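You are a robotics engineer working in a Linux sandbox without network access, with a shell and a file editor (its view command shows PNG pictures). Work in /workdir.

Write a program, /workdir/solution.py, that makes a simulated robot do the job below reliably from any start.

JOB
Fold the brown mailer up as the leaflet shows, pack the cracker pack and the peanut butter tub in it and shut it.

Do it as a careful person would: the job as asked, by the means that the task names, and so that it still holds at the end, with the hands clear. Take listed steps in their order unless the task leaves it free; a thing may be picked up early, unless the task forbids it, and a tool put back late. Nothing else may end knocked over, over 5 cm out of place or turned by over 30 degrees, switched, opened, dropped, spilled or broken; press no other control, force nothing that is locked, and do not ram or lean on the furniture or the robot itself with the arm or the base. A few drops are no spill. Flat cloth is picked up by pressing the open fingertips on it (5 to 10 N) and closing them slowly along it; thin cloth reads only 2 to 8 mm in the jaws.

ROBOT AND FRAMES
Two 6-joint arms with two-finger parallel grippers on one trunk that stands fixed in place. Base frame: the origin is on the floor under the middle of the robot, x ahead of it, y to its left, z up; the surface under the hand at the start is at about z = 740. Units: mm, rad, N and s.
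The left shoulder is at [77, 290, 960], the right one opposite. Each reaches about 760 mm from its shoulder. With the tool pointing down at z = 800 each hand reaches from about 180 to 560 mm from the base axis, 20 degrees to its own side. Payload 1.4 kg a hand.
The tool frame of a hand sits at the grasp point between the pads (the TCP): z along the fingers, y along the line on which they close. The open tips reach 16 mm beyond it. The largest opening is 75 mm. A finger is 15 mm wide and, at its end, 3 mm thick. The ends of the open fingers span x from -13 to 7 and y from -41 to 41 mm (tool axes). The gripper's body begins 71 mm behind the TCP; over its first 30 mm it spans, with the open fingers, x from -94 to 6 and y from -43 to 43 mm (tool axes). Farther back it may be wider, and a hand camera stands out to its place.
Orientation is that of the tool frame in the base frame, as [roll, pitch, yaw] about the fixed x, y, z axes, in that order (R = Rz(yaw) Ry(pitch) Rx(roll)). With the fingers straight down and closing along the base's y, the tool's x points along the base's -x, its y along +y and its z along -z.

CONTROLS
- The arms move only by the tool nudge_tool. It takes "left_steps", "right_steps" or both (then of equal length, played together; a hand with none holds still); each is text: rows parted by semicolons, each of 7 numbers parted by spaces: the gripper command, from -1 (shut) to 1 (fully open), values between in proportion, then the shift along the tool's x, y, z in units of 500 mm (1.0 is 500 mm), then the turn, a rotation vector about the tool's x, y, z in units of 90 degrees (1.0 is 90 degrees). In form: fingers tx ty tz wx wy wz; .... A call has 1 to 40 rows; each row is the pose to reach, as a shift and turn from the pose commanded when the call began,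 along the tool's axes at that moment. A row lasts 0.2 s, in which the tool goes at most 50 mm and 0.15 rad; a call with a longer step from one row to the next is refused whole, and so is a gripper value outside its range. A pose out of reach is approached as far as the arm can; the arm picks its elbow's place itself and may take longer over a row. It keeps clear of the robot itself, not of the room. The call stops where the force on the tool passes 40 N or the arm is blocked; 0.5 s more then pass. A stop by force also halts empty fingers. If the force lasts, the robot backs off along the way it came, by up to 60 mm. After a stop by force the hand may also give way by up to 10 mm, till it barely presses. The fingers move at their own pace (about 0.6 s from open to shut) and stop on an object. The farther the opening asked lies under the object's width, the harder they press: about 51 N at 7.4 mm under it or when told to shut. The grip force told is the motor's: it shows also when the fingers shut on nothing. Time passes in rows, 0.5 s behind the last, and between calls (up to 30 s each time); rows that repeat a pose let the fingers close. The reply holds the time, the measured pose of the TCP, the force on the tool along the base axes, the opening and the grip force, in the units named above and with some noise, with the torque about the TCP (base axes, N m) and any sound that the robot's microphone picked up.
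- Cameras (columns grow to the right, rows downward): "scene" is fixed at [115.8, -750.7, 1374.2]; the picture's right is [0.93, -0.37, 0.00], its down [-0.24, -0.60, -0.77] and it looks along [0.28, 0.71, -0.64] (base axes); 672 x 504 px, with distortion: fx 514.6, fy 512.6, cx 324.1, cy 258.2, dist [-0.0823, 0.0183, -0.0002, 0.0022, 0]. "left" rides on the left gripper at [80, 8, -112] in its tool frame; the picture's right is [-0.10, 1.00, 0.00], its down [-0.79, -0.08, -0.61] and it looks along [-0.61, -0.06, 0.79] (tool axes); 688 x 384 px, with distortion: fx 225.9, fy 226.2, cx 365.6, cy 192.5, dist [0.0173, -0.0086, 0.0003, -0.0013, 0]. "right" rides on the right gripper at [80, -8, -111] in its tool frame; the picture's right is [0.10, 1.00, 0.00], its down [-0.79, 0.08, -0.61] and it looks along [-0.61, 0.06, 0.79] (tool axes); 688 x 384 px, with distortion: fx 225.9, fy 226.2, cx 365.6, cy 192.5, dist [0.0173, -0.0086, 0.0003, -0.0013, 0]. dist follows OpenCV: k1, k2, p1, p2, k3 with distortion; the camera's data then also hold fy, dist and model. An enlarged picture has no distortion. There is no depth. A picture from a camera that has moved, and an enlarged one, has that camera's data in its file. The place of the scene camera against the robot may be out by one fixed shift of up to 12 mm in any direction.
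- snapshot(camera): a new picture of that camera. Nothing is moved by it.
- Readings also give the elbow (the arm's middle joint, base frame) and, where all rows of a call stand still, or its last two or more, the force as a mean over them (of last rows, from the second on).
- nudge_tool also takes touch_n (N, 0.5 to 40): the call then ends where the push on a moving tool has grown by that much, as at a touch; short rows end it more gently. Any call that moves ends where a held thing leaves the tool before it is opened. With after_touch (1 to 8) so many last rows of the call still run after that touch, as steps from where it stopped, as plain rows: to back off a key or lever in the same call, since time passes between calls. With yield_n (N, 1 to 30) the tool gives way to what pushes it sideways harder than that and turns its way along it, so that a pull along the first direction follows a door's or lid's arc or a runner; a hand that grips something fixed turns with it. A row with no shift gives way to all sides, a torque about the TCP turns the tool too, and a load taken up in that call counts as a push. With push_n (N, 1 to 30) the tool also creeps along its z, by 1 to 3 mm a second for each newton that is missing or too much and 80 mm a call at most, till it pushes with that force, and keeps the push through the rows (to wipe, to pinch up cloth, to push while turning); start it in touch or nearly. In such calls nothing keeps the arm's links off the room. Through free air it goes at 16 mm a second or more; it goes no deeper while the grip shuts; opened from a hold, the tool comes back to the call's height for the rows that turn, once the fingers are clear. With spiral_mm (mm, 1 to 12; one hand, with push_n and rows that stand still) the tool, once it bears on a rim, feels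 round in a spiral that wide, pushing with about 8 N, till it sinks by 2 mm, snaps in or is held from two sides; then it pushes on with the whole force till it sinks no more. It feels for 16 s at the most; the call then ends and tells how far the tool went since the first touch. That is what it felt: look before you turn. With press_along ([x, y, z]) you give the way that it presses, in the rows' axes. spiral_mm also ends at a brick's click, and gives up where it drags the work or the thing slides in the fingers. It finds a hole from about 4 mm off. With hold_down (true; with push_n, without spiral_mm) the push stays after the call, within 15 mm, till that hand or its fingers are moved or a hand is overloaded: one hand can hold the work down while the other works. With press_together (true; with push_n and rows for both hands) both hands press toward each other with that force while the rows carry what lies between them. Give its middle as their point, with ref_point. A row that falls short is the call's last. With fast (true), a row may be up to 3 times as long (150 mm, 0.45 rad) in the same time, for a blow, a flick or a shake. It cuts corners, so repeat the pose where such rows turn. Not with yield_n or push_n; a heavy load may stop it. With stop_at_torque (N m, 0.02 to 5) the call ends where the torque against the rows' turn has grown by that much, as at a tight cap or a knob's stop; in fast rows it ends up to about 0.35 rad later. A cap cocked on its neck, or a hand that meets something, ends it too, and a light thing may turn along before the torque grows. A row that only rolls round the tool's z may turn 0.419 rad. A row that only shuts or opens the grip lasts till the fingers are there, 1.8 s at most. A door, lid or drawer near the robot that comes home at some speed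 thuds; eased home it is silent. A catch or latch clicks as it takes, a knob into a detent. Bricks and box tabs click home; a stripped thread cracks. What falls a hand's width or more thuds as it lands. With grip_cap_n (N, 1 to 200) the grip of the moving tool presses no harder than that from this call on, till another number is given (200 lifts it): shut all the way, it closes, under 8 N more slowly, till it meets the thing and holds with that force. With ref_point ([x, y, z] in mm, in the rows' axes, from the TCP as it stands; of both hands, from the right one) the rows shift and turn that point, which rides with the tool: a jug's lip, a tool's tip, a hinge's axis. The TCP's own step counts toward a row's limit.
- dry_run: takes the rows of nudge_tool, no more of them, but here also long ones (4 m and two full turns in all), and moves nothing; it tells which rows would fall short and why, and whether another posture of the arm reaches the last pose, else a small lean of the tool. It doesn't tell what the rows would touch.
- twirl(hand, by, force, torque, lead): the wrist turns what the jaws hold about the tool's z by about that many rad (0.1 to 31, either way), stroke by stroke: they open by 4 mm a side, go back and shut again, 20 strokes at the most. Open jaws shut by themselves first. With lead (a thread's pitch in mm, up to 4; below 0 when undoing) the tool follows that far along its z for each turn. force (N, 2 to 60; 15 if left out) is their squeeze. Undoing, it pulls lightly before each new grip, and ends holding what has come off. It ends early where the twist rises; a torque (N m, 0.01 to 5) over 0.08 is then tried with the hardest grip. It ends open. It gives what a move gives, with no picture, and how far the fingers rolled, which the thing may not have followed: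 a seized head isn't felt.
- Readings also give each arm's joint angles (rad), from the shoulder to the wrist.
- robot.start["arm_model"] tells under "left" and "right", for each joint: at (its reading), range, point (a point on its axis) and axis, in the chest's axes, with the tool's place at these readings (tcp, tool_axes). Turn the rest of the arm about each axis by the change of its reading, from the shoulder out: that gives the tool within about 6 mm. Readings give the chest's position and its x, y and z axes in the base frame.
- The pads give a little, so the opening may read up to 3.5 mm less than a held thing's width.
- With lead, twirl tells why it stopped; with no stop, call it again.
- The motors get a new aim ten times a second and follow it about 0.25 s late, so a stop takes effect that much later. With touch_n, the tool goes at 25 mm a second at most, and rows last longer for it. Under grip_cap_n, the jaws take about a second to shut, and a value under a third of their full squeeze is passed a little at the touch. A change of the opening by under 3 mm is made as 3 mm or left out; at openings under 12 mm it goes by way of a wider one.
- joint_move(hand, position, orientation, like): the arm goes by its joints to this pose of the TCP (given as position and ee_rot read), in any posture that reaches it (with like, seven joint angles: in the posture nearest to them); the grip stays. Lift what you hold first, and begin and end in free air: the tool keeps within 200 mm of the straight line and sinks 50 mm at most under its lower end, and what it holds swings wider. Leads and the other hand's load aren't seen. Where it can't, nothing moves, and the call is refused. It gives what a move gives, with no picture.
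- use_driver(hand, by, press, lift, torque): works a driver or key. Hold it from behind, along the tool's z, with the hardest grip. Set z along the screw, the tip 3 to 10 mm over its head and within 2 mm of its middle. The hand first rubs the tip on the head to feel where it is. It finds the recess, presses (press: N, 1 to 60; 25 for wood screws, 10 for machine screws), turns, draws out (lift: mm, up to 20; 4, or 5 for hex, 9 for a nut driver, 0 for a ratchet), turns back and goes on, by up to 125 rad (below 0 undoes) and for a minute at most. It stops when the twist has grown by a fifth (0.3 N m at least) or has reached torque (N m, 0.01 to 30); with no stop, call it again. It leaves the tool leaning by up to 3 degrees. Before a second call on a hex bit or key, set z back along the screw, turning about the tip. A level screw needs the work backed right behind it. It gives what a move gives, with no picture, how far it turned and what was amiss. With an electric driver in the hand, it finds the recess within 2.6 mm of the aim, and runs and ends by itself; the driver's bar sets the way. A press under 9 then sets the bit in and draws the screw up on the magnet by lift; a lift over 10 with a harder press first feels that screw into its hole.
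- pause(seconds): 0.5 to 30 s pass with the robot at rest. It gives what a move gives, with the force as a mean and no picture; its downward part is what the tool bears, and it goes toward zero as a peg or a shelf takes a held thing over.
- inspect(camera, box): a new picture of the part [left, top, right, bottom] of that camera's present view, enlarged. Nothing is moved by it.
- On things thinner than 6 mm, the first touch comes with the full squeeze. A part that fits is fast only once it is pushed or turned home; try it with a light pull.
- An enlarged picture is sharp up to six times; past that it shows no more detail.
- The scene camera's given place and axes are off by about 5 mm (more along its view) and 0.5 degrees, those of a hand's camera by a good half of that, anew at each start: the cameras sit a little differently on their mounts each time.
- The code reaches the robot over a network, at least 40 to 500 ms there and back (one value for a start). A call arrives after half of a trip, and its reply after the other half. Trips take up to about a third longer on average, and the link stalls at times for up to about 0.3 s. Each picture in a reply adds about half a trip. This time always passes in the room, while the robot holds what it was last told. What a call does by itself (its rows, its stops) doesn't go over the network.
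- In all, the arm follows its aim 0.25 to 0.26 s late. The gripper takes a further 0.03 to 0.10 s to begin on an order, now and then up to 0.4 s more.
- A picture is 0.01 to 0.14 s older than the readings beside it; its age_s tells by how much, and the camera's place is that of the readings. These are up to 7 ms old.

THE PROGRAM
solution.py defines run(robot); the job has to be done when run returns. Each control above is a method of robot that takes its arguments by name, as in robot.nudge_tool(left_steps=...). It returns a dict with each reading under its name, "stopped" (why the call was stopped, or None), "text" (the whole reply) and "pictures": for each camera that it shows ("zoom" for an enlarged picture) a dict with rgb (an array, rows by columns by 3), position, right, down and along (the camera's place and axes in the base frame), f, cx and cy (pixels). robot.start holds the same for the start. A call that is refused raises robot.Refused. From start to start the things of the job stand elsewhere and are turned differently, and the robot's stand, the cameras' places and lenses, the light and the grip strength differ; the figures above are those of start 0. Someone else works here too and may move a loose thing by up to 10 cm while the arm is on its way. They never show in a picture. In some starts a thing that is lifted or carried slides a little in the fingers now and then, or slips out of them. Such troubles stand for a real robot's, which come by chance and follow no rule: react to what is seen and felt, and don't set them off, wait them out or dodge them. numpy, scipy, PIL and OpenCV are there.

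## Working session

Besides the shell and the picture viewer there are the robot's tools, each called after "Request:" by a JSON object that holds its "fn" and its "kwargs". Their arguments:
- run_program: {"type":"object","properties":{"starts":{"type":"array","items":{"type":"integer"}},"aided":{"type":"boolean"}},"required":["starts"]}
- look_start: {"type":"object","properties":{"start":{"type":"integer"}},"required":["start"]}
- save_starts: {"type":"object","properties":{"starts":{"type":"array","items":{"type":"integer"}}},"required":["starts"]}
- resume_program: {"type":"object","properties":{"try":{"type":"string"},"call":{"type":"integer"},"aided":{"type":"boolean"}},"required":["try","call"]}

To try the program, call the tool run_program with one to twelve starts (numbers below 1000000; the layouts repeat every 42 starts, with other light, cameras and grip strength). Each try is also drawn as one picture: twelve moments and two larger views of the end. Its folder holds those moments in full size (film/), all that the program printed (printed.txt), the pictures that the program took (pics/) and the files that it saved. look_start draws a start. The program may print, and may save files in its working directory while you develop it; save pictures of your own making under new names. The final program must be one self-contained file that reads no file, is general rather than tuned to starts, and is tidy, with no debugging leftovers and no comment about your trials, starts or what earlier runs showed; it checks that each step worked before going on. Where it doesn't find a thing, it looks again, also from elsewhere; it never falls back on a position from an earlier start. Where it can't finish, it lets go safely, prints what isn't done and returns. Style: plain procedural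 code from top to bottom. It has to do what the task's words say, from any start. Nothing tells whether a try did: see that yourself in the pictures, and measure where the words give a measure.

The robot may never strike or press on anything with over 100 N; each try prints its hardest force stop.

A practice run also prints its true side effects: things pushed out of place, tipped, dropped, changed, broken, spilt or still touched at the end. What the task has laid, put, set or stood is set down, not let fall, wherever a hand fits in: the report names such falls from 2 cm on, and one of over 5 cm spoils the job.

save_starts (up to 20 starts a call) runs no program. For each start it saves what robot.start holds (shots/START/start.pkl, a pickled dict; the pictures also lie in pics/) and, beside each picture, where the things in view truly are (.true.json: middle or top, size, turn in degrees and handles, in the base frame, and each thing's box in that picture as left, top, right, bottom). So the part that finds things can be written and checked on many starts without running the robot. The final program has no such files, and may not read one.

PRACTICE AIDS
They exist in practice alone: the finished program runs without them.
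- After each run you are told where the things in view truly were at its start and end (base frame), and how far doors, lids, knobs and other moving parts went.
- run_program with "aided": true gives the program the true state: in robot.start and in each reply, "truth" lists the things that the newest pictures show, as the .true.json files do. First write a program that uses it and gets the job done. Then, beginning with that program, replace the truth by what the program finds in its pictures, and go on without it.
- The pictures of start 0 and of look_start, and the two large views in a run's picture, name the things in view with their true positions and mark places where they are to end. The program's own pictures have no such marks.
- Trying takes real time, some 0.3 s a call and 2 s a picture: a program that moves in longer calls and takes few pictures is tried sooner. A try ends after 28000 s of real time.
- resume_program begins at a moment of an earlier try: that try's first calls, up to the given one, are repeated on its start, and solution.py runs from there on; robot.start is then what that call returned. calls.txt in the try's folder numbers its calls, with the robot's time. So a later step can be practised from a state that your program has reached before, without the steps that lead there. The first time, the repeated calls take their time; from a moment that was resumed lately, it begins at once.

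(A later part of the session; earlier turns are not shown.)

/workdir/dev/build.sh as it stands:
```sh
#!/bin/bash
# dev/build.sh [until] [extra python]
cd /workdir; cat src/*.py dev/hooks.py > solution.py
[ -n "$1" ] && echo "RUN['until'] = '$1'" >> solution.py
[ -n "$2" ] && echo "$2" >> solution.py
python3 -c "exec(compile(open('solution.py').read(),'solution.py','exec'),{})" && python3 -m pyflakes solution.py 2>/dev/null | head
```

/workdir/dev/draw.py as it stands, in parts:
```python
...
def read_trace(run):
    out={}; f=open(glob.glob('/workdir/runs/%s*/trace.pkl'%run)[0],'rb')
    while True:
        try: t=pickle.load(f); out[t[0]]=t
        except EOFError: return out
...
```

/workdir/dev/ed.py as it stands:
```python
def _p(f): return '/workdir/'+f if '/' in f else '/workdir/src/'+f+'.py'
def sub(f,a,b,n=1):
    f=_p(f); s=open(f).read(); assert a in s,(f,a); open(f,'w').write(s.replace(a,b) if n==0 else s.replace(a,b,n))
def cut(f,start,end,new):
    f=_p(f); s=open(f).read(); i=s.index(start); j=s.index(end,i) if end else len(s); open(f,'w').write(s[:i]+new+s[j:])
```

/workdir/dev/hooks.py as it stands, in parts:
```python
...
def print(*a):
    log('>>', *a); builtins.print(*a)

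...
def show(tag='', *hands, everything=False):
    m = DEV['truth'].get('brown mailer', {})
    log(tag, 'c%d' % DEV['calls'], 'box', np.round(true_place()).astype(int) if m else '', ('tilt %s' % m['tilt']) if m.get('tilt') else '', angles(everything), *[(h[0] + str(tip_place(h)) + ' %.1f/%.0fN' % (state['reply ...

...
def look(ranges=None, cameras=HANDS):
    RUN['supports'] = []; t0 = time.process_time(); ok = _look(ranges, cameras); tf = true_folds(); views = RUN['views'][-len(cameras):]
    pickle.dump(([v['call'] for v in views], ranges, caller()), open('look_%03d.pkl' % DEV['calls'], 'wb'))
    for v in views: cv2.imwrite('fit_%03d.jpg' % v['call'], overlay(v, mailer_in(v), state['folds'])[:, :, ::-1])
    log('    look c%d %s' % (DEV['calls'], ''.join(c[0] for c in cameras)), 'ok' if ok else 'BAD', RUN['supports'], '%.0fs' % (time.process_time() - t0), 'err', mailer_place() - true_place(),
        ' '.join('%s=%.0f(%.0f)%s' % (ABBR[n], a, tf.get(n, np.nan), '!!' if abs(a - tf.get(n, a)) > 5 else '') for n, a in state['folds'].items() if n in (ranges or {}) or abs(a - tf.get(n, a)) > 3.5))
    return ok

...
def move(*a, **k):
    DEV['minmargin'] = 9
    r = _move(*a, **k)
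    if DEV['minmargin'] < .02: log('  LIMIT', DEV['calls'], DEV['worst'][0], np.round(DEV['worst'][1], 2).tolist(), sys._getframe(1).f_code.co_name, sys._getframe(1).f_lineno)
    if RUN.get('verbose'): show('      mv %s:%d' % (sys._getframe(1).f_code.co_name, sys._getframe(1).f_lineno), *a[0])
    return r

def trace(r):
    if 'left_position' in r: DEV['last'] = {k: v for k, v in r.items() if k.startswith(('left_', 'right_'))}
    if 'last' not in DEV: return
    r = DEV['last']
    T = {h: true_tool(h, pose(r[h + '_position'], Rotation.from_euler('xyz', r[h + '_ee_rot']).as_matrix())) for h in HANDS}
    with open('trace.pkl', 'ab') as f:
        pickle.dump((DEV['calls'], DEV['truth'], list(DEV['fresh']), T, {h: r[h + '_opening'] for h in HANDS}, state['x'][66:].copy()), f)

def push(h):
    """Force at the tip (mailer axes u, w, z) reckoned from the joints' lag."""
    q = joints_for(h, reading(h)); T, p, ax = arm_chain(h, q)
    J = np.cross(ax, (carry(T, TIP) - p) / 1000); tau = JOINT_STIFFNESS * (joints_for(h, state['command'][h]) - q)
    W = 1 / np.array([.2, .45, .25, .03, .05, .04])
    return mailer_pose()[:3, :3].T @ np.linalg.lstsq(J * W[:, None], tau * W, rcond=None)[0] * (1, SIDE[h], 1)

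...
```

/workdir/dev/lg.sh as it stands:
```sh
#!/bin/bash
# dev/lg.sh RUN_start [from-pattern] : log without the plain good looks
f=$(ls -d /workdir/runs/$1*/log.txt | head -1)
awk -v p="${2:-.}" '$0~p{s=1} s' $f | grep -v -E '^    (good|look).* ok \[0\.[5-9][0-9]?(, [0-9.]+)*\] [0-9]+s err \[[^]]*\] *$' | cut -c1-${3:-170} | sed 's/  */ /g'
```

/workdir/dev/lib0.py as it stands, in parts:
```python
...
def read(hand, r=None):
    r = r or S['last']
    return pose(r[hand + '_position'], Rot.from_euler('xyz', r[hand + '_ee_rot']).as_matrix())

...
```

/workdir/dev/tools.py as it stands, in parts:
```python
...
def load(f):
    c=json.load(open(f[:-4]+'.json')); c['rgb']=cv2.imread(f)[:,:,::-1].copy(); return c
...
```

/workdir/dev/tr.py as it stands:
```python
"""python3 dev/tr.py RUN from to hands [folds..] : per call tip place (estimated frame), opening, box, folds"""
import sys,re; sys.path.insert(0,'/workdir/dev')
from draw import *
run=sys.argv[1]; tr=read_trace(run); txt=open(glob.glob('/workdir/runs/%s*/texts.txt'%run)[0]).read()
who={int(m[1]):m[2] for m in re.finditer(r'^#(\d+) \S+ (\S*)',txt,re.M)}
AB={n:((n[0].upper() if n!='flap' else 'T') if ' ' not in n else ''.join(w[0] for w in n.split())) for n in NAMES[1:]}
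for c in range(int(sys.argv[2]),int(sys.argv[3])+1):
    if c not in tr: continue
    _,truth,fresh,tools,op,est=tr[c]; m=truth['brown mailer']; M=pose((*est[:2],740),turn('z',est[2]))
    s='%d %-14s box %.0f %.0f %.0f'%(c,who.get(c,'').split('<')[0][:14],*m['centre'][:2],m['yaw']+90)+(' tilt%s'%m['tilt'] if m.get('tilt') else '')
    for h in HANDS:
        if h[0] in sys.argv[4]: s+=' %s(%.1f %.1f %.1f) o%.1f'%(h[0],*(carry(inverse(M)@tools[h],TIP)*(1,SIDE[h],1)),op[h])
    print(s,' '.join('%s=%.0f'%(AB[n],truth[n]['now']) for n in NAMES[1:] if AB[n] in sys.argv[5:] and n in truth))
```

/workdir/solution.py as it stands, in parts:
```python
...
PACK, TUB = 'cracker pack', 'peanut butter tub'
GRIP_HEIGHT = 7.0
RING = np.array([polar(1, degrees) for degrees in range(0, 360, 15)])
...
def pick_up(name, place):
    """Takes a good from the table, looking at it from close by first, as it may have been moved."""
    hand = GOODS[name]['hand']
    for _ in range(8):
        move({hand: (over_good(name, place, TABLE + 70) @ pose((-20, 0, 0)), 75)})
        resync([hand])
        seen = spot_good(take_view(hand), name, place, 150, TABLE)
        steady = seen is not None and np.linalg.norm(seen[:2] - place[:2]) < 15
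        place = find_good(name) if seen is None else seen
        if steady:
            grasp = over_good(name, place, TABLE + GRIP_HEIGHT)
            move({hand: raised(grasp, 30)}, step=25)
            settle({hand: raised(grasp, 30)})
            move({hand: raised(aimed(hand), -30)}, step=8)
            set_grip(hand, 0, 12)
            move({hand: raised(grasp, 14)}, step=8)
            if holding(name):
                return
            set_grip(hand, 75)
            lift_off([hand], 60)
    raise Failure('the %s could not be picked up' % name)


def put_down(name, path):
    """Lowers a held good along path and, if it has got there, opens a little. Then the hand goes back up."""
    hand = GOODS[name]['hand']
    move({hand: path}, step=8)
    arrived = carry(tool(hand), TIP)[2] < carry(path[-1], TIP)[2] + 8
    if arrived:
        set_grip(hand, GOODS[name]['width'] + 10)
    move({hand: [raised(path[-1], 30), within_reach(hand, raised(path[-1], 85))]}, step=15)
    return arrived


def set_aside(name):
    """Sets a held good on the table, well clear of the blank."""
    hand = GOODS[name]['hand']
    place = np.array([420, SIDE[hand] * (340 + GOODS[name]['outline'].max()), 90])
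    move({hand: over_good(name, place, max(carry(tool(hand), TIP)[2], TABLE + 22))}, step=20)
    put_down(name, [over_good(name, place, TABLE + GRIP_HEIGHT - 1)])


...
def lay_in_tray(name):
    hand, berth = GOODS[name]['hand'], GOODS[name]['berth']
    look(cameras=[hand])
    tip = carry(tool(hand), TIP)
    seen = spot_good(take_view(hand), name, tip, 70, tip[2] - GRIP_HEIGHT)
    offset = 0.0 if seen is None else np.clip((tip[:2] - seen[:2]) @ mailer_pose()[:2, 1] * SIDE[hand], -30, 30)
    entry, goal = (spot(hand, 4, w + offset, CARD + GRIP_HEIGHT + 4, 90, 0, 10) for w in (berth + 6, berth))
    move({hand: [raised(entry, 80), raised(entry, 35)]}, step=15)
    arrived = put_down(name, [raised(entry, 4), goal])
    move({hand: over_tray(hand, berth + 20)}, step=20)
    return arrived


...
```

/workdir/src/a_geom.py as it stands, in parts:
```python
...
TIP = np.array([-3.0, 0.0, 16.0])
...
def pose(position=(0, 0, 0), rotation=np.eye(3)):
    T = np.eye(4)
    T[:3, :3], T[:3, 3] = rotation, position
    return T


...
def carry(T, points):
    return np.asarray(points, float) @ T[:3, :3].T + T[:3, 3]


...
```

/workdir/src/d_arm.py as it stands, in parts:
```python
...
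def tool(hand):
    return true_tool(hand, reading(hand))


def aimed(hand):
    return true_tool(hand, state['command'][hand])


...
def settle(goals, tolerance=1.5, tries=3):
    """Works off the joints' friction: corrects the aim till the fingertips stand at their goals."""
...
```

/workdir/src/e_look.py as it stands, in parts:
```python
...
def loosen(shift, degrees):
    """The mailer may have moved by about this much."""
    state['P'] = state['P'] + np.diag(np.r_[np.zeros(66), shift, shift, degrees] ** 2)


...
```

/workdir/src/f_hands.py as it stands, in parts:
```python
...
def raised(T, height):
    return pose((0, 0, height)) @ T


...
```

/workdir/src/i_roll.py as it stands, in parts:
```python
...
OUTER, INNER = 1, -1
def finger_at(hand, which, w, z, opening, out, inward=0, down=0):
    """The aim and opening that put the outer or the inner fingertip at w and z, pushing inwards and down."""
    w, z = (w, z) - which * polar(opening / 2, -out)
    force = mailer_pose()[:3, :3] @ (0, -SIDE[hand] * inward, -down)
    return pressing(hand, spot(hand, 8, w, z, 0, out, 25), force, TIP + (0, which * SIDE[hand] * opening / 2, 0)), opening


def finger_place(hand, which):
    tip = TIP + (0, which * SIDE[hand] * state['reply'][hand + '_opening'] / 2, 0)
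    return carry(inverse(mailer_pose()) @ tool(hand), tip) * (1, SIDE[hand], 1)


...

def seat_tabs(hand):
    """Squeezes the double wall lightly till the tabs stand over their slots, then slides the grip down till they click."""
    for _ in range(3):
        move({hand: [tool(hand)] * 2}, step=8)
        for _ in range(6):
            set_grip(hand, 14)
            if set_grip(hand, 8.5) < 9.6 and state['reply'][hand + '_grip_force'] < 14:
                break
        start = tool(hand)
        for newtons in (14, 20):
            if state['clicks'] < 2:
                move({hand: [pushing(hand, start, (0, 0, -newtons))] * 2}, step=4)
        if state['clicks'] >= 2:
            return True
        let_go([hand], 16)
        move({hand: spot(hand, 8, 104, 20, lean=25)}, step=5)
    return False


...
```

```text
truly, parts that move: brown mailer right back ear turns from 90 (shut) to 0 (open) degrees: 0 at the start, 0 to 131.2 on the way, 89.6 at the end; brown mailer left wall top turns from 90 (shut) to 0 (open) degrees: 0 at the start, 0 to 98.4 on the way, 85.1 at the end; brown mailer left outer wall turns from 90 (shut) to 0 (open) degrees: 0 at the start, 0 to 90.4 on the way, 89.6 at the end; brown mailer left inner wall turns from 90 (shut) to 0 (open) degrees: 0 at the start, -0.1 to 110.4 on the way, 94.3 at the end; brown mailer left back ear turns from 90 (shut) to 0 (open) degrees: 0 at the start, 0 to 136.1 on the way, 89.6 at the end; brown mailer right outer wall turns from 90 (shut) to 0 (open) degrees: 0 at the start, 0 to 90.4 on the way, 89.6 at the end; brown mailer right wall top turns from 90 (shut) to 0 (open) degrees: 0 at the start, 0 to 100 on the way, 87 at the end; brown mailer right lid wing turns from 90 (shut) to 0 (open) degrees: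 0 at the start, -1.5 to 163.2 on the way, 92.5 at the end
The mailer is folded, packed and shut.

start 15: the program ran to its end; ended at 891 s after 467 calls; force stops 0; side effects: none; picture: runs/085_start15/film.png
truly, at the start (base frame, mm): brown mailer middle [282.0, 111.0, 741.0], turned -89.0 degrees; cracker pack middle [382.0, -316.0, 749.0], turned -173.0 degrees; brown mailer inside top [286.0, 111.0, 743.0], turned -89.0 degrees; peanut butter tub middle [363.0, 412.0, 752.0], turned -65.0 degrees; orange t-shirt middle [315.0, -628.0, 768.0], its own corners (two of the hem, then the upper outer ends) [[317.0, -584.0, 742.0], [305.0, -654.0, 741.0], [381.0, -605.0, 751.0], [345.0, -554.0, 741.0]], the middle of its top edge [349.0, -572.0, 754.0], 19% lying open; brown mailer left outer wall middle [279.0, 254.0, 741.0], turned to 0.0 degrees (shut 90.0, open 0.0); brown mailer left wall top middle [278.0, 292.0, 741.0], turned to 0.0 degrees (shut 90.0, open 0.0); brown mailer left back ear middle [379.0, 248.0, 741.0], turned to 0.0 degrees (shut 90.0, open 0.0); brown mailer left inner wall middle [277.0, 329.0, 741.0], turned to 0.0 degrees (shut 90.0, open 0.0); brown mailer left front ear middle [179.0, 244.0, 741.0], turned to -0.0 degrees (shut 90.0, open 0.0); brown mailer back wall middle [383.0, 113.0, 741.0], turned to -0.0 degrees (shut 90.0, open 0.0); brown mailer left lid wing middle [481.0, 238.0, 741.0], turned to 0.0 degrees (shut 90.0, open 0.0); brown mailer front wall middle [181.0, 109.0, 741.0], turned to 0.0 degrees (shut 90.0, open 0.0); brown mailer lid middle [482.0, 115.0, 741.0], turned to 0.0 degrees (shut 90.0, open 0.0); brown mailer right outer wall middle [285.0, -32.0, 741.0], turned to 0.0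 degrees (shut 90.0, open 0.0); brown mailer right back ear middle [384.0, -22.0, 741.0], turned to 0.0 degrees (shut 90.0, open 0.0)
truly, at the end (base frame, mm): brown mailer middle [360.0, -12.0, 741.0], turned -91.0 degrees; brown mailer right wall top middle [358.0, -117.0, 810.0], turned to 91.4 degrees (shut 90.0, open 0.0); brown mailer right outer wall middle [358.0, -120.0, 776.0], turned to 89.6 degrees (shut 90.0, open 0.0); brown mailer right inner wall middle [359.0, -113.0, 776.0], turned to 88.0 degrees (shut 90.0, open 0.0); brown mailer left wall top middle [362.0, 93.0, 811.0], turned to 87.3 degrees (shut 90.0, open 0.0); brown mailer right lid wing middle [359.0, -107.0, 782.0], turned to 94.2 degrees (shut 90.0, open 0.0); brown mailer left outer wall middle [363.0, 97.0, 776.0], turned to 89.6 degrees (shut 90.0, open 0.0); brown mailer left inner wall middle [362.0, 90.0, 777.0], turned to 92.1 degrees (shut 90.0, open 0.0); brown mailer left lid wing middle [362.0, 86.0, 782.0], turned to 89.2 degrees (shut 90.0, open 0.0); orange t-shirt middle [315.0, -628.0, 768.0], its own corners (two of the hem, then the upper outer ends) [[317.0, -584.0, 742.0], [305.0, -654.0, 741.0], [381.0, -605.0, 751.0], [345.0, -554.0, 741.0]], the middle of its top edge [349.0, -572.0, 754.0], 19% lying open; brown mailer lid middle [361.0, -12.0, 808.0], turned to 90.9 degrees (shut 90.0, open 0.0); brown mailer front wall middle [294.0, -11.0, 776.0], turned to 89.2 degrees (shut 90.0, open 0.0); brown mailer tuck flap middle [297.0, -11.0, 775.0], turned to 88.7 degrees (shut 90.0, open 0.0); brown mailer back wall middle [426.0, -13.0, 776.0], turned to 91.1 degrees (shut 90.0, open 0.0)
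truly, parts that move: brown mailer left outer wall turns from 90 (shut) to 0 (open) degrees: 0 at the start, 0 to 90.4 on the way, 89.6 at the end; brown mailer left wall top turns from 90 (shut) to 0 (open) degrees: 0 at the start, 0 to 98.4 on the way, 87.3 at the end; brown mailer left back ear turns from 90 (shut) to 0 (open) degrees: 0 at the start, 0 to 125.4 on the way, 89.6 at the end; brown mailer left inner wall turns from 90 (shut) to 0 (open) degrees: 0 at the start, -0.1 to 111.1 on the way, 92.1 at the end; brown mailer left front ear turns from 90 (shut) to 0 (open) degrees: -0 at the start, -43.2 to 159.4 on the way, 89.6 at the end; brown mailer back wall turns from 90 (shut) to 0 (open) degrees: -0 at the start, -0 to 91.1 on the way, 91.1 at the end; brown mailer left lid wing turns from 90 (shut) to 0 (open) degrees: 0 at the start, -0.7 to 158.8 on the way, 89.2 at the end; brown mailer front wall turns from 90 (shut) to 0 (open) degrees: 0 at the start, 0 to 151.8 on the way, 89.2 at the end
The mailer is folded, packed and shut.
```

```bash
cd /workdir
dev/lg.sh 085_start17 . 190 | head -50; dev/lg.sh 085_start4 'fold_front_ear right' 190; python3 dev/rolls.py 085 | cut -c1-170
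```

```text
== find_blank t=2 c3 box [325 25 11] 
== survey t=10 c6 box [325 25 11] 
 good c8 cracke find_good<clear_away [ 7.1 -18.4 -1.6] true [ 478. -321. 749. 4.]
 good c10 cracke pick_up<clear_away [ -4.5 -14.3 -1.7] true [ 478. -321. 749. 4.]
 good c20 cracke pick_up<clear_away [ -4.4 -13.3 -1.7] true [ 478. -321. 749. 4.]
 good c31 cracke pick_up<clear_away [ -4.7 -13.2 -1.7] true [ 478. -321. 749. 4.]
 good c41 cracke pick_up<clear_away [ -4. -13.5 -1.6] true [ 478. -321. 749. 4.]
 good c52 cracke pick_up<clear_away [ -4.1 -14.6 -1.7] true [ 478. -321. 749. 4.]
 good c63 cracke pick_up<clear_away [ -3.4 -13. -1.6] true [ 478. -320. 749. 4.]
 good c73 cracke pick_up<clear_away [ -5.1 -14. -1.7] true [ 478. -319. 749. 4.]
 STOP 80 pick_up<clear_away in row 2 (right hand): the held thing left the tool; the commanded pose 
 good c86 cracke pick_up<clear_away [ -4.3 -13.4 -1.8] true [ 477. -319. 749. 5.]
>> Not done: the cracker pack could not be picked up
== fold_front_ear right t=330 c162 box [389 15 0] F=89 lfe=89 lbe=92 rfe=90 rbe=93
 take_back_ears lr -> True c168 box [390 15 0] lbe=89 rbe=89
 turn_back_wall lr c169 box [391 14 0] B=50 lbe=91
 leave_back_ears l c172 box [391 14 0] 
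 look c174 l ok [0.74] 0s err [-9.8 -8.5 -0.2] L=-4(0) B=51(50)
 take_back_ears l -> True c178 box [391 15 0] lbe=89
 leave_back_ears r c181 box [391 15 1] 
 turn_back_wall l c183 box [391 15 1] B=86
 look c185 r ok [0.69] 0s err [-8.5 -8.8 -1.4] B=86(86)
== hold_back_wall t=370 c185 box [391 15 1] F=89 B=86 lfe=89 lbe=89 rfe=90 rbe=89
 raise_side right c190 box [390 16 0] ro=90 rt=10 ri=8
 break_top_crease right c193 box [384 20 -3] lbe=94 rbe=91 rt=52 ri=2
 roll_inner_wall right c195 box [409 16 9] lbe=84 rfe=93 rbe=92 rt=80 ri=87
 STOP 234 set_grip<seat_tabs in row 1 (left hand): the force on the tool passed its limit at 40 N (th
 seat_tabs right -> False c250 box [412 21 7] F=86 lbe=86 rfe=90 rbe=90 rt=74 ri=105
 leave_side_wall right c253 box [412 21 7] B=88
>> Not done: the tabs of the right wall did not click into their slots
0  r c225 FB 89/88 ears 89/90 | brk FB 89/89 90/90 top 90/100/19 [-5  4 -3] | roll FB 89/90 90/71/102 [16  1  6] | n 18 80/100
0  l c268 FB 89/90 ears 90/87 | brk FB 89/90 90/90 top 89/98/16 [0 0 0] | roll FB 89/89 90/75/96 [ 0 -1  0] | n 8 80/100
10 r c236 FB 91/87 ears 93/89 | brk FB 91/88 93/92 top 90/99/11 [-6  4 -3] | roll FB 91/88 90/80/99 [ 3  3 -1] | n 5 81/99
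10 l c266 FB 91/89 ears 91/90 | brk FB 91/89 91/90 top 89/98/17 [ 0 -1  0] | roll FB 91/89 90/78/91 [ 0 -1 -1] | n 7 80/100
13 r c181 FB 90/87 ears 91/89 | brk FB 90/88 91/90 top 90/100/20 [-6  5 -4] | roll FB 90/88 90/74/98 [-3  5 -2] | n 8 80/100
13 l c214 FB 88/88 ears 91/92 | brk FB 89/88 91/92 top 88/98/12 [0 0 0] | roll FB 89/88 89/79/90 [1 0 0] | n 8 80/100
14 r c183 FB 89/86 ears 89/89 | brk FB 89/86 90/91 top 90/100/16 [-7  5 -5] | roll FB 89/87 90/69/109 [18  0  4] | n 33 81/99
14 l c241 FB 89/89 ears 90/87 | brk FB 89/89 90/90 top 89/98/14 [0 0 1] | roll FB 89/89 89/75/95 [2 0 0] | n 6 80/100
15 r c236 FB 89/88 ears 92/89 | brk FB 89/88 92/91 top 90/99/15 [-6  5 -4] | roll FB 89/88 90/75/96 [20  0  9] | n 14 82/98
15 l c273 FB 89/89 ears 90/87 | brk FB 89/89 90/90 top 89/98/15 [0 0 0] | roll FB 89/89 90/81/87 [1 0 0] | n 16 80/100
16 r c223 FB 90/88 ears 89/91 | brk FB 90/88 90/91 top 90/100/16 [-5  4 -3] | roll FB 90/89 90/69/109 [16  1  5] | n 33 81/100
16 l c281 FB 90/90 ears 92/88 | brk FB 90/90 92/91 top 90/99/18 [ 0 -1  0] | roll FB 90/90 90/70/104 [ 1 -2 -1] | n 8 82/99
19 r c217 FB 90/88 ears 88/89 | brk FB 90/88 90/90 top 90/99/20 [-6  5 -4] | roll FB 90/89 90/78/91 [16  1  7] | n 17 80/100
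19 l c259 FB 90/90 ears 91/86 | brk FB 90/89 91/91 top 90/99/14 [1 0 0] | roll FB 90/89 90/70/110 [ 1  0 -1] | n 6 81/100
2  r c231 FB 90/88 ears 90/89 | brk FB 90/88 90/90 top 90/100/15 [-7  4 -4] | roll FB 90/88 90/80/99 [18  1  6] | n 15 84/96
2  l c271 FB 90/90 ears 90/84 | brk FB 90/89 90/90 top 89/98/12 [ 0 -1  0] | roll FB 90/89 90/69/109 [ 2 -1  0] | n 8 80/100
4  r c186 FB 89/86 ears 90/89 | brk FB 89/86 90/91 top 90/99/13 [-7  5 -5] | roll FB 89/86 90/80/87 [18  1  8] | n 56 74/105
8  r c197 FB 89/86 ears 90/89 | brk FB 89/86 90/91 top 90/99/11 [-7  5 -4] | roll FB 89/87 90/83/82 [17 -1  8] | n 50 80/100
8  l c270 FB 88/88 ears 91/87 | brk FB 88/88 91/91 top 89/98/9 [ 0 -1  0] | roll FB 88/88 89/76/93 [ 2 -2 -1] | n 6 80/100
9  r c216 FB 90/88 ears 90/90 | brk FB 90/89 90/90 top 90/100/13 [-4  3 -3] | roll FB 90/89 89/78/92 [-1  3 -3] | n 10 80/100
9  l c251 FB 90/89 ears 92/92 | brk FB 90/89 92/92 top 90/99/20 [-1 -1  0] | roll FB 90/89 89/78/92 [ 1 -1  0] | n 8 80/100
```

```bash
cd /workdir; ls runs/085_start17/pics | head -20; python3 dev/tr.py 085_start17 9 20 r; grep -A14 '^#1[2-7] ' runs/085_start17/texts.txt | grep -E '^#|right_(position|opening|grip|wrist_force)' | head -40; grep 'look' runs/085_start17/log.txt; grep -h 'good c.*pick_up' runs/085_start*/log.txt | awk '{print $3,$4,$5,$6,$7,$8,$9,$10,$11,$12,$13,$14}' | cut -c1-100
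```

```text
000_left.json
000_left.png
000_right.json
000_right.png
000_scene.json
000_scene.png
002_left.json
002_left.png
003_right.json
003_right.png
006_left.json
006_left.png
007_right.json
007_right.png
009_right.json
009_right.png
012_right.json
012_right.png
025_right.json
025_right.png
9 pick_up        box 325 25 11 r(110.4 379.7 69.3) o75.0 
10 take_view      box 325 25 11 r(110.4 379.7 69.3) o75.0 
11 pick_up        box 325 25 11 r(80.1 372.6 33.9) o75.0 
12 settle         box 325 25 11 r(79.3 370.7 34.0) o75.0 
13 settle         box 325 25 11 r(80.9 370.8 36.8) o75.0 
14 pick_up        box 325 25 11 r(84.5 372.9 15.0) o75.0 
15 set_grip       box 325 25 11 r(83.2 371.9 11.6) o0.0 
16 pick_up        box 325 25 11 r(81.3 372.0 18.8) o0.0 
17 set_grip       box 325 25 11 r(80.6 371.3 20.1) o75.0 
18 lift_off       box 325 25 11 r(78.9 370.1 76.7) o75.0 
19 pick_up        box 325 25 11 r(101.1 375.8 71.9) o75.0 
20 take_view      box 325 25 11 r(101.1 375.8 71.9) o75.0 
#12 nudge_tool settle<pick_up
right_position: [471.7, -323.7, 798.5]
right_wrist_force: [-0.1, -0.5, -1.0]
right_opening: 75.0
#13 nudge_tool settle<pick_up
right_position: [473.2, -323.6, 801.4]
right_wrist_force: [-0.4, -0.7, -0.8]
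right_opening: 75.0
#14 nudge_tool pick_up<clear_away
right_position: [477.4, -325.0, 779.7]
right_wrist_force: [-3.3, 0.4, 1.0]
right_opening: 75.0
#15 nudge_tool set_grip<pick_up
right_position: [476.1, -324.2, 776.3]
right_wrist_force: [-1.4, 0.0, 0.5]
#16 nudge_tool pick_up<clear_away
right_position: [474.1, -324.6, 783.4]
right_wrist_force: [4.3, 0.3, -1.3]
right_opening: 0.0
#17 nudge_tool set_grip<pick_up
right_position: [473.3, -324.0, 784.7]
right_wrist_force: [0.9, -0.2, 0.6]
    look c6 lr ok [0.67] 0s err [11.7 -5.5 -2.2] 
peanut pick_up<clear_away [4.2 4.1 0. ] true [ 359. 306. 752. -111.]
peanut pick_up<clear_away NONE true [ 353. 364. 752. -111.]   
peanut find_good<pick_up [-3.3 4.3 0. ] true [ 353. 364. 752. -111.]
peanut pick_up<clear_away [3.8 6.4 0. ] true [ 353. 364. 752. -111.]
cracke pick_up<pack_good [1.8 3. 0.4] true [ 374. -379. 749. 118.] 
peanut pick_up<pack_good [1.5 3.1 0. ] true [ 420. 362. 752. -111.]
cracke pick_up<clear_away [-12.7 -7.6 -1.8] true [ 426. -326. 749. 179.] 
peanut pick_up<clear_away [ 2.2 -6.3 0. ] true [ 395. 332. 752.
cracke pick_up<pack_good [ -5.9 -12.1 -0.4] true [ 432. -387. 749. -88.]
peanut pick_up<pack_good [ 4.6 -7.3 0. ] true [ 419. 370. 752.
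cracke pick_up<clear_away [-4.5 0.2 0. ] true [ 529. -336. 749. 128.]
cracke pick_up<pack_good [-1.7 -2.9 0.8] true [ 425. -390. 749. -90.] 
peanut pick_up<pack_good [ 2.5 -3.2 0. ] true [468. 410. 752. -61.]
peanut pick_up<clear_away [-5.2 0.1 0. ] true [ 514. 230. 752. -109.]
peanut pick_up<clear_away [-3.7 -0.9 0. ] true [ 514. 230. 752. -109.]
cracke pick_up<pack_good [-6. 2.4 0.4] true [ 527. -400. 749. -108.] 
peanut pick_up<pack_good [-4.5 3.9 0. ] true [ 431. 365. 752. -108.]
peanut pick_up<pack_good [-5.8 3.8 0. ] true [ 431. 365. 752. -108.]
cracke pick_up<clear_away [3.4 2.9 0.6] true [ 382. -316. 749. -173.] 
cracke pick_up<clear_away [ 6.8 -3.4 0.1] true [ 404. -375. 749. -111.]
cracke pick_up<pack_good [ 8.9 -4.2 0.8] true [ 411. -390. 749. -90.]
peanut pick_up<pack_good [18.2 -2.3 0. ] true [363. 412. 752. -65.] 
peanut pick_up<clear_away [-9.6 7. 0. ] true [ 460. 274. 752. -111.]
cracke pick_up<pack_good [1. 4.6 1. ] true [ 428. -468. 749. 176.]
peanut pick_up<pack_good [-6.5 6.3 0. ] true [ 429. 358. 752. -111.]
cracke pick_up<clear_away [ -4.5 -14.3 -1.7] true [ 478. -321. 749. 4.]
cracke pick_up<clear_away [ -4.4 -13.3 -1.7] true [ 478. -321. 749. 4.]
cracke pick_up<clear_away [ -4.7 -13.2 -1.7] true [ 478. -321. 749. 4.]
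cracke pick_up<clear_away [ -4. -13.5 -1.6] true [ 478. -321. 749. 4.]
cracke pick_up<clear_away [ -4.1 -14.6 -1.7] true [ 478. -321. 749. 4.]
cracke pick_up<clear_away [ -3.4 -13. -1.6] true [ 478. -320. 749. 4.]
cracke pick_up<clear_away [ -5.1 -14. -1.7] true [ 478. -319. 749. 4.]
cracke pick_up<clear_away [ -4.3 -13.4 -1.8] true [ 477. -319. 749. 5.]
cracke pick_up<clear_away [-4.2 -1.9 1.4] true [ 388. -326. 749. 55.] 
cracke pick_up<pack_good [1.2 3.8 2.7] true [ 423. -393. 749. 88.] 
peanut pick_up<pack_good [-11.8 2.7 0. ] true [ 380. 394. 752. -118.]
cracke pick_up<clear_away [-9. -4.5 -0.4] true [ 401. -286. 749. 57.] 
peanut pick_up<clear_away [-3.9 2.2 0. ] true [427. 340. 752. -65.] 
cracke pick_up<pack_good [-9.4 -3.3 -0.6] true [ 431. -389. 749. 90.] 
peanut pick_up<pack_good [-0.7 -2.2 0. ] true [425. 362. 752. -64.] 
cracke pick_up<clear_away [-12.4 -2.7 -0.6] true [ 528. -313. 749. 111.] 
peanut pick_up<clear_away [-10.7 9.3 0. ] true [531. 210. 752. -53.] 
cracke pick_up<pack_good [ 6.5 18.1 1.4] true [ 516. -529. 749. -79.]
cracke pick_up<pack_good [ 7.1 20.9 1.4] true [ 516. -529. 749. -79.]
peanut pick_up<pack_good [-12.4 10.9 0. ] true [432. 356. 752. -53.] 
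peanut pick_up<clear_away [ 1. -0. 0.] true [402. 274. 752. -84.] 
cracke pick_up<pack_good [-7.4 -0. -0.4] true [ 422. -429. 749. 114.] 
peanut pick_up<pack_good [ 1.9 -0.8 0. ] true [421. 364. 752. -84.]
```

```bash
cd /workdir; python3 dev/tr.py 085_start4 193 250 r ro rt ri F B | awk 'NR<8 || /seat_tabs|let_go/' | cut -c1-130;  python3 dev/tr.py 085_start8 204 256 r ro rt ri F B | awk 'NR<8 || /seat_tabs|let_go/'| cut -c1-130
```

```text
193 break_top_crea box 384 20 -3 r(6.7 147.1 176.9) o74.6 F=89 B=86 ro=90 rt=52 ri=2
194 roll_inner_wal box 384 20 -4 r(9.6 205.4 91.4) o39.6 F=89 B=86 ro=50 rt=52 ri=2
195 roll_inner_wal box 409 16 9 r(24.9 100.2 32.0) o20.8 F=89 B=86 ro=90 rt=80 ri=87
196 seat_tabs      box 409 16 9 r(25.6 101.9 32.4) o20.8 F=89 B=86 ro=90 rt=80 ri=87
197 set_grip       box 409 17 8 r(25.5 103.1 32.5) o15.5 F=89 B=86 ro=90 rt=70 ri=104
198 set_grip       box 409 18 8 tilt1 r(24.3 103.3 32.5) o11.2 F=87 B=86 ro=90 rt=68 ri=112
199 set_grip       box 410 18 8 r(24.0 103.3 32.4) o13.2 F=87 B=86 ro=90 rt=69 ri=109
209 seat_tabs      box 413 19 9 r(19.5 104.6 31.0) o10.9 F=86 B=86 ro=90 rt=68 ri=112
210 seat_tabs      box 413 19 9 r(18.0 104.5 29.9) o10.9 F=86 B=86 ro=90 rt=69 ri=111
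211 let_go         box 413 19 9 r(22.5 104.1 34.0) o10.6 F=86 B=86 ro=90 rt=69 ri=111
212 let_go         box 413 19 9 r(21.8 103.0 33.8) o15.8 F=86 B=86 ro=90 rt=71 ri=103
213 seat_tabs      box 413 19 9 r(20.3 102.4 32.8) o16.2 F=86 B=86 ro=90 rt=70 ri=104
214 seat_tabs      box 413 19 9 r(21.5 103.2 33.6) o16.2 F=86 B=86 ro=90 rt=70 ri=104
227 seat_tabs      box 413 21 8 r(14.1 105.1 30.1) o10.6 F=86 B=86 ro=90 rt=70 ri=110
228 seat_tabs      box 413 21 8 r(12.7 104.5 28.8) o10.6 F=86 B=86 ro=90 rt=71 ri=109
229 let_go         box 413 21 8 r(17.4 104.2 32.8) o10.6 F=86 B=86 ro=90 rt=71 ri=109
230 let_go         box 413 21 8 r(16.8 104.3 32.4) o15.8 F=86 B=86 ro=90 rt=70 ri=106
231 seat_tabs      box 413 20 8 r(13.5 102.7 27.3) o15.8 F=86 B=86 ro=90 rt=70 ri=106
232 seat_tabs      box 413 20 8 r(14.0 103.4 27.6) o15.8 F=86 B=86 ro=90 rt=70 ri=106
246 seat_tabs      box 412 21 7 r(9.0 103.8 24.6) o10.2 F=86 B=86 ro=90 rt=70 ri=110
247 seat_tabs      box 412 21 7 r(7.5 103.9 23.2) o9.9 F=86 B=86 ro=90 rt=72 ri=108
248 let_go         box 412 21 7 r(10.9 102.7 27.3) o9.9 F=86 B=86 ro=90 rt=73 ri=107
249 let_go         box 412 21 7 r(10.8 102.4 27.1) o15.8 F=86 B=86 ro=90 rt=74 ri=105
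250 seat_tabs      box 412 21 7 r(7.6 102.8 21.9) o15.8 F=86 B=86 ro=90 rt=74 ri=105
204 break_top_crea box 387 -2 -5 r(7.7 147.4 175.7) o74.6 F=89 B=87 ro=90 rt=52 ri=2
205 roll_inner_wal box 387 -1 -5 r(9.2 206.6 90.7) o40.2 F=89 B=87 ro=50 rt=52 ri=2
206 roll_inner_wal box 410 -7 7 r(23.6 100.2 32.5) o20.4 F=89 B=87 ro=90 rt=83 ri=82
207 seat_tabs      box 410 -7 7 r(24.4 101.1 33.0) o20.4 F=89 B=87 ro=90 rt=83 ri=83
208 set_grip       box 409 -6 6 tilt1 r(22.4 101.8 34.9) o15.4 F=89 B=87 ro=90 rt=72 ri=100
209 set_grip       box 408 -3 4 r(18.5 103.2 33.4) o9.4 F=87 B=87 ro=90 rt=71 ri=109
210 set_grip       box 408 -3 4 r(20.8 101.7 33.9) o14.4 F=87 B=87 ro=90 rt=70 ri=107
220 seat_tabs      box 407 -3 3 r(18.3 101.9 31.9) o9.2 F=86 B=87 ro=90 rt=71 ri=109
221 seat_tabs      box 407 -3 3 r(17.0 102.7 30.8) o9.2 F=86 B=87 ro=90 rt=72 ri=108
222 let_go         box 407 -3 3 r(20.8 101.3 33.8) o9.1 F=86 B=87 ro=90 rt=73 ri=107
223 let_go         box 407 -3 3 r(19.2 101.9 33.2) o16.1 F=86 B=87 ro=90 rt=75 ri=104
224 seat_tabs      box 407 -3 3 r(10.7 102.9 22.6) o16.1 F=86 B=87 ro=90 rt=75 ri=104
225 seat_tabs      box 407 -3 3 r(10.2 103.4 22.6) o16.1 F=86 B=87 ro=90 rt=75 ri=104
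238 seat_tabs      box 405 -2 2 r(4.6 102.8 20.5) o9.0 F=86 B=88 ro=90 rt=79 ri=101
239 seat_tabs      box 405 -2 2 r(3.0 103.1 19.5) o9.0 F=86 B=88 ro=90 rt=79 ri=101
240 let_go         box 405 -2 2 r(6.6 101.0 22.2) o9.0 F=86 B=88 ro=90 rt=79 ri=101
241 let_go         box 405 -2 2 r(6.1 101.0 22.0) o16.0 F=86 B=88 ro=90 rt=79 ri=100
242 seat_tabs      box 405 -2 2 r(7.1 103.2 21.6) o16.0 F=86 B=88 ro=90 rt=79 ri=100
243 seat_tabs      box 405 -2 2 r(6.6 103.0 21.6) o16.0 F=86 B=88 ro=90 rt=79 ri=100
256 let_go         box 405 -2 2 r(4.8 102.1 21.9) o9.0 F=88 B=88 ro=90 rt=80 ri=100
```

```bash
cd /workdir; cat > dev/x1.py <<'E'
def roll_inner_wall(hand):
    move({hand: [finger_at(hand, INNER, 200, 160, 40, 35), finger_at(hand, INNER, 190, 100, 40, 35)]}, step=20)
    for w, z, opening, out, down in (
        (150, 100, 60, 35, 0), (110, 110, 70, 35, 0), (75, 108, 75, 35, 1), (54, 94, 75, 30, 2), (46, 76, 75, 25, 2),
        (47, 55, 70, 15, 3), (55, 37, 60, 5, 3), (66, 24, 48, 0, 3), (75, 17, 38, 0, 3), (84, 16, 28, 0, 0),
        (92, 17, 19, 0, -2)):
        move({hand: [finger_at(hand, INNER, w, z, opening, out, down=down)]}, step=7)
        show('wp %d %d in %s out %s F %s' % (w, z, finger_place(hand, INNER), finger_place(hand, OUTER), push(hand)))
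    loosen(10, 5)
    look()
    raise SystemExit
E
dev/build.sh "" "$(cat dev/x1.py)"
```

```text
(no output)
```

Request:
{"fn": "resume_program", "kwargs": {"try": "085_start4", "call": 185, "aided": true}}

```text
start 4: the program ran to its end; ended at 417 s after 24 calls; force stops 0; side effects: taster left back ear is still touched; taster right side is still touched; taster right inner is still touched; picture: runs/086_start4/film.png
truly, at the start (base frame, mm): brown mailer middle [376.0, 96.0, 741.0], turned -98.0 degrees; cracker pack middle [528.0, -313.0, 749.0], turned 111.0 degrees; brown mailer inside top [380.0, 96.0, 743.0], turned -98.0 degrees; peanut butter tub middle [520.0, 369.0, 752.0], turned -90.0 degrees; brown mailer left outer wall middle [395.0, 238.0, 741.0], turned to 0.0 degrees (shut 90.0, open 0.0); brown mailer left front ear middle [295.0, 244.0, 741.0], turned to -0.0 degrees (shut 90.0, open 0.0); brown mailer front wall middle [276.0, 110.0, 741.0], turned to 0.0 degrees (shut 90.0, open 0.0); brown mailer left wall top middle [401.0, 275.0, 741.0], turned to 0.0 degrees (shut 90.0, open 0.0); brown mailer left back ear middle [493.0, 216.0, 741.0], turned to 0.0 degrees (shut 90.0, open 0.0); brown mailer left inner wall middle [406.0, 312.0, 741.0], turned to 0.0 degrees (shut 90.0, open 0.0); brown mailer back wall middle [476.0, 82.0, 741.0], turned to -0.0 degrees (shut 90.0, open 0.0); brown mailer right front ear middle [258.0, -24.0, 741.0], turned to -0.0 degrees (shut 90.0, open 0.0); brown mailer right outer wall middle [356.0, -46.0, 741.0], turned to 0.0 degrees (shut 90.0, open 0.0); brown mailer left lid wing middle [592.0, 190.0, 741.0], turned to 0.0 degrees (shut 90.0, open 0.0); brown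 mailer lid middle [574.0, 69.0, 741.0], turned to 0.0 degrees (shut 90.0, open 0.0); brown mailer right back ear middle [456.0, -51.0, 741.0], turned to 0.0 degrees (shut 90.0, open 0.0)
truly, at the end (base frame, mm): brown mailer middle [391.0, 17.0, 741.0], turned -90.0 degrees; cracker pack middle [433.0, -381.0, 749.0], turned -90.0 degrees; peanut butter tub middle [520.0, 369.0, 752.0], turned -90.0 degrees; brown mailer right inner wall middle [390.0, -80.0, 779.0], turned to 96.7 degrees (shut 90.0, open 0.0); brown mailer right outer wall middle [390.0, -91.0, 776.0], turned to 89.3 degrees (shut 90.0, open 0.0); brown mailer left back ear middle [430.0, 121.0, 777.0], turned to 91.0 degrees (shut 90.0, open 0.0); brown mailer right front ear middle [353.0, -88.0, 775.0], turned to 89.6 degrees (shut 90.0, open 0.0); brown mailer right back ear middle [429.0, -88.0, 777.0], turned to 89.5 degrees (shut 90.0, open 0.0); brown mailer right wall top middle [390.0, -88.0, 811.0], turned to 75.0 degrees (shut 90.0, open 0.0); brown mailer left front ear middle [355.0, 123.0, 775.0], turned to 88.7 degrees (shut 90.0, open 0.0); brown mailer left outer wall middle [392.0, 160.0, 742.0], turned to 0.3 degrees (shut 90.0, open 0.0); brown mailer left wall top middle [392.0, 198.0, 742.0], turned to 0.1 degrees (shut 90.0, open 0.0); brown mailer left lid wing middle [467.0, 140.0, 876.0], turned to 0.1 degrees (shut 90.0, open 0.0); brown mailer back wall middle [460.0, 17.0, 776.0], turned to 86.3 degrees (shut 90.0, open 0.0); brown mailer front wall middle [324.0, 18.0, 776.0], turned to 88.9 degrees (shut 90.0, open 0.0); brown mailer left inner wall middle [393.0, 235.0, 742.0], turned to -0.1 degrees (shut 90.0, open 0.0)
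truly, parts that move: brown mailer left outer wall turns from 90 (shut) to 0 (open) degrees: 0 at the start, -0.1 to 3.9 on the way, 0.3 at the end; brown mailer left front ear turns from 90 (shut) to 0 (open) degrees: -0 at the start, -41 to 163.8 on the way, 88.7 at the end; brown mailer front wall turns from 90 (shut) to 0 (open) degrees: 0 at the start, 0 to 148.4 on the way, 88.9 at the end; brown mailer left wall top turns from 90 (shut) to 0 (open) degrees: 0 at the start, 0 to 0.3 on the way, 0.1 at the end; brown mailer left back ear turns from 90 (shut) to 0 (open) degrees: 0 at the start, 0 to 161.9 on the way, 91 at the end; brown mailer left inner wall turns from 90 (shut) to 0 (open) degrees: 0 at the start, -0.1 to 0 on the way, -0.1 at the end; brown mailer back wall turns from 90 (shut) to 0 (open) degrees: -0 at the start, -0.1 to 86.4 on the way, 86.3 at the end; brown mailer right front ear turns from 90 (shut) to 0 (open) degrees: -0 at the start, -41 to 162.8 on the way, 89.6 at the end
```

```bash
cd /workdir; cat runs/086_start4/log.txt | cut -c1-170; ls runs/086_start4/*.jpg; python3 -c "
import cv2,glob,numpy as np
f=sorted(glob.glob('runs/086_start4/fit_*.jpg')); cv2.imwrite('/tmp/a.png',np.vstack([cv2.imread(x) for x in f[-2:]]))"
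```

```text
RESUMED /workdir/runs/085_start4/mark_185.pkl
  raise_side right c190 box [391  15   0]  ro=90 rt=10 ri=8
  break_top_crease right c193 box [384  20  -3]  lbe=93 rt=52 ri=2
wp 150 100 in [  8.5 151.7 101.1] out [  8.7 200.5  67.2] F [ 1.  -1.6 -1.6] c195 box [384  20  -3]  ro=50
wp 110 110 in [  5.7 112.4 106.3] out [  5.  169.7  66.9] F [-0.1 -0.2  0.6] c196 box [384  20  -3]  ro=67
wp 75 108 in [  5.6  81.  103. ] out [  4.8 141.   62.2] F [ 0.7 -1.7 -2.1] c197 box [384  20  -3]  ro=78 rt=63
wp 54 94 in [ 6.  61.4 88.1] out [  4.9 124.9  53. ] F [-0.3 -0.7 -1.7] c198 box [384  20  -3]  ro=87 rt=74 ri=4
wp 46 76 in [ 6.2 53.1 72.1] out [  5.3 119.4  42.6] F [ 0.7 -1.6 -3.4] c199 box [384  20  -3]  ro=90 rt=88 ri=6
wp 47 55 in [ 6.6 59.  52.2] out [  3.7 127.   35.7] F [ 0.8 -1.9 -4.8] c200 box [385  20  -3]  rt=99 ri=20 rw=2
  STOP 201 roll_inner_wall<roll_side in row 3 (right hand): the held thing left the tool; the commanded pose 
wp 55 37 in [14.7 76.1 37.5] out [  8.8 137.2  33.9] F [ 0.6  0.1 -1.5] c202 box [390  17  -1]  lbe=91 ro=89 rt=97 ri=48 rw=0
wp 66 24 in [ 3.3 68.5 20.2] out [  3.9 116.   20.4] F [-0.3  0.5 -0.8] c203 box [390  17  -1]  ri=52
wp 75 17 in [ 2.5 73.5 14.7] out [  3.4 111.8  14.8] F [ 0.1  0.7 -1.7] c204 box [390  17  -1]  ri=58
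wp 84 16 in [ 3.5 84.1 13.8] out [  3.9 110.2  13.9] F [0.6 0.3 0.2] c205 box [390  17  -1]  rt=87 ri=77
  STOP 206 roll_inner_wall<roll_side in row 2 (right hand): the held thing left the tool; the commanded pose 
wp 92 17 in [ 6.1 91.  15.5] out [  6.3 110.1  15.4] F [ 0.1 -0.1 -0.3] c207 box [391  17   0]  rt=75 ri=97
    look c209 lr ok [0.57, 0.57, 0.55] 3s err [-11.3  -9.5  -1. ] rbe=99(90)!! rfe=95(90)!!
runs/086_start4/fit_208.jpg
runs/086_start4/fit_209.jpg
```

View /tmp/a.png

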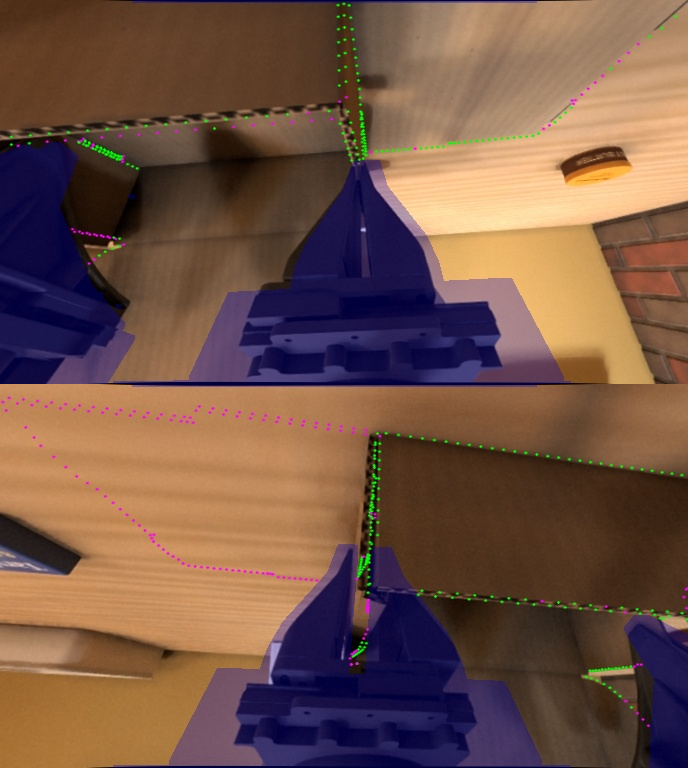

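```bash
cd /workdir; cat > /tmp/t2.py <<'E'
import sys,re; sys.path.insert(0,'/workdir/dev')
from draw import *
for d in sorted(glob.glob('/workdir/runs/08[25]*')):
    tr=read_trace(d.split('/')[-1]+'/') if False else {}
    with open(d+'/trace.pkl','rb') as f:
        while True:
            try: r=pickle.load(f); tr[r[0]]=r
            except EOFError: break
    who={int(m[1]):m[2] for m in re.finditer(r'^#(\d+) \S+ (\S*)',open(d+'/texts.txt').read(),re.M)}
    cs=[c for c in who if who[c].startswith('roll_inner') and not who.get(c-1,'').startswith('roll_inner')]
    out=[]
    for c,h in zip(cs,('right','left')):
        a,b,cc=np.cumsum([tr[c][1][h+' '+x]['now'] for x in ('outer','top','inner')])
        e=np.array((108.3,1.5))+g_(69,a)+g_(6.8,b)+g_(66,cc) if (g_:=lambda r,x:r*np.array([np.cos(np.radians(x)),np.sin(np.radians(x))])) else 0
        out.append('%.0f/%.0f/%.0f edge %.0f,%.0f'%(a,b-a,cc-b,*e))
    print(d[-11:],out)
E
python3 /tmp/t2.py
```

```text
/082_start1 ['50/36/7 edge 149,127', '49/53/8 edge 130,122']
082_start10 ['50/36/2 edge 156,127']
082_start11 ['50/53/3 edge 132,125', '49/53/6 edge 131,123']
082_start12 ['50/53/2 edge 134,125', '49/52/2 edge 138,125']
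082_start18 ['50/53/2 edge 135,125', '49/52/2 edge 138,125']
082_start19 []
/082_start2 ['50/37/11 edge 144,126']
/082_start3 ['50/53/2 edge 134,125', '49/52/7 edge 132,123']
/082_start4 []
/082_start5 ['50/53/7 edge 128,123', '50/52/2 edge 136,125']
/082_start7 ['50/52/2 edge 136,125', '50/53/4 edge 133,124']
/082_start8 ['50/52/2 edge 136,125', '49/52/2 edge 138,125']
/085_start0 ['50/54/6 edge 128,123', '49/52/3 edge 135,124']
085_start10 ['50/53/2 edge 135,125', '49/53/4 edge 134,124']
085_start13 ['50/54/7 edge 128,123', '49/53/2 edge 137,124']
085_start14 ['50/53/4 edge 131,124', '49/53/2 edge 136,125']
085_start15 ['50/53/2 edge 136,125', '49/52/2 edge 137,125']
085_start16 ['50/53/4 edge 132,124', '50/53/5 edge 131,124']
085_start17 []
085_start19 ['50/53/6 edge 130,123', '50/52/2 edge 136,125']
/085_start2 ['50/53/2 edge 134,125', '49/52/2 edge 137,125']
/085_start4 ['50/52/2 edge 135,125']
/085_start8 ['50/52/2 edge 136,125', '50/51/2 edge 138,125']
/085_start9 ['50/53/2 edge 135,125', '50/53/7 edge 129,123']
```

```bash
cd /workdir; cat > /tmp/e.py <<'E'
exec(open('/workdir/dev/ed.py').read())
cut('i_roll',"def roll_inner_wall","def seat_tabs",'''def roll_inner_wall(hand):
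    """Takes the inner wall over the ears and down with the inner finger, while the outer one meets the outer wall.

    The fingertip keeps its distance from the crease, as it would drag the tray along rather than slide on the card.
    """
    move({hand: [finger_at(hand, INNER, 200, 165, 40, 35), finger_at(hand, INNER, 190, 111, 40, 35)]}, step=20)
    move({hand: [finger_at(hand, INNER, w, z, opening, out, down=down) for w, z, opening, out, down in (
        (140, 112, 60, 35, 0), (107, 119, 70, 35, 0), (75, 110, 75, 35, 1), (55, 92, 75, 30, 2), (48, 72, 75, 25, 2),
        (51, 52, 68, 15, 3), (59, 36, 57, 5, 3), (68, 26, 46, 0, 3), (77, 20, 36, 0, 3), (85, 18, 27, 0, 0),
        (92, 18, 19, 0, -2))]}, step=7)


''')
# goods: grasp lower
sub('j_goods',"GRIP_HEIGHT = 7.0","GRIP_HEIGHT = 4.0")
sub('j_goods',"""            move({hand: raised(grasp, 30)}, step=25)
            settle({hand: raised(grasp, 30)})
            move({hand: raised(aimed(hand), -30)}, step=8)
""","""            move({hand: raised(grasp, 36)}, step=25)
            settle({hand: raised(grasp, 34)})
            lag = (carry(aimed(hand), TIP) - carry(tool(hand), TIP)) * (1, 1, 0)
            move({hand: pose(lag) @ raised(grasp, -8 - attempt)}, step=6)
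""")
sub('j_goods',"""    for _ in range(8):
        move({hand: (over_good""","""    for attempt in range(8):
        move({hand: (over_good""")
sub('j_goods',"move({hand: raised(grasp, 14)}, step=8)","move({hand: raised(grasp, 18)}, step=8)")
sub('j_goods',"carry(path[-1], TIP)[2] + 8","carry(path[-1], TIP)[2] + 12")
sub('j_goods',"CARD + GRIP_HEIGHT + 4, 90","CARD + GRIP_HEIGHT + 2, 90")
sub('j_goods',"TABLE + GRIP_HEIGHT - 1)","TABLE + GRIP_HEIGHT)")
E
python3 /tmp/e.py; dev/build.sh "roll_side right"
```

```text
(no output)
```

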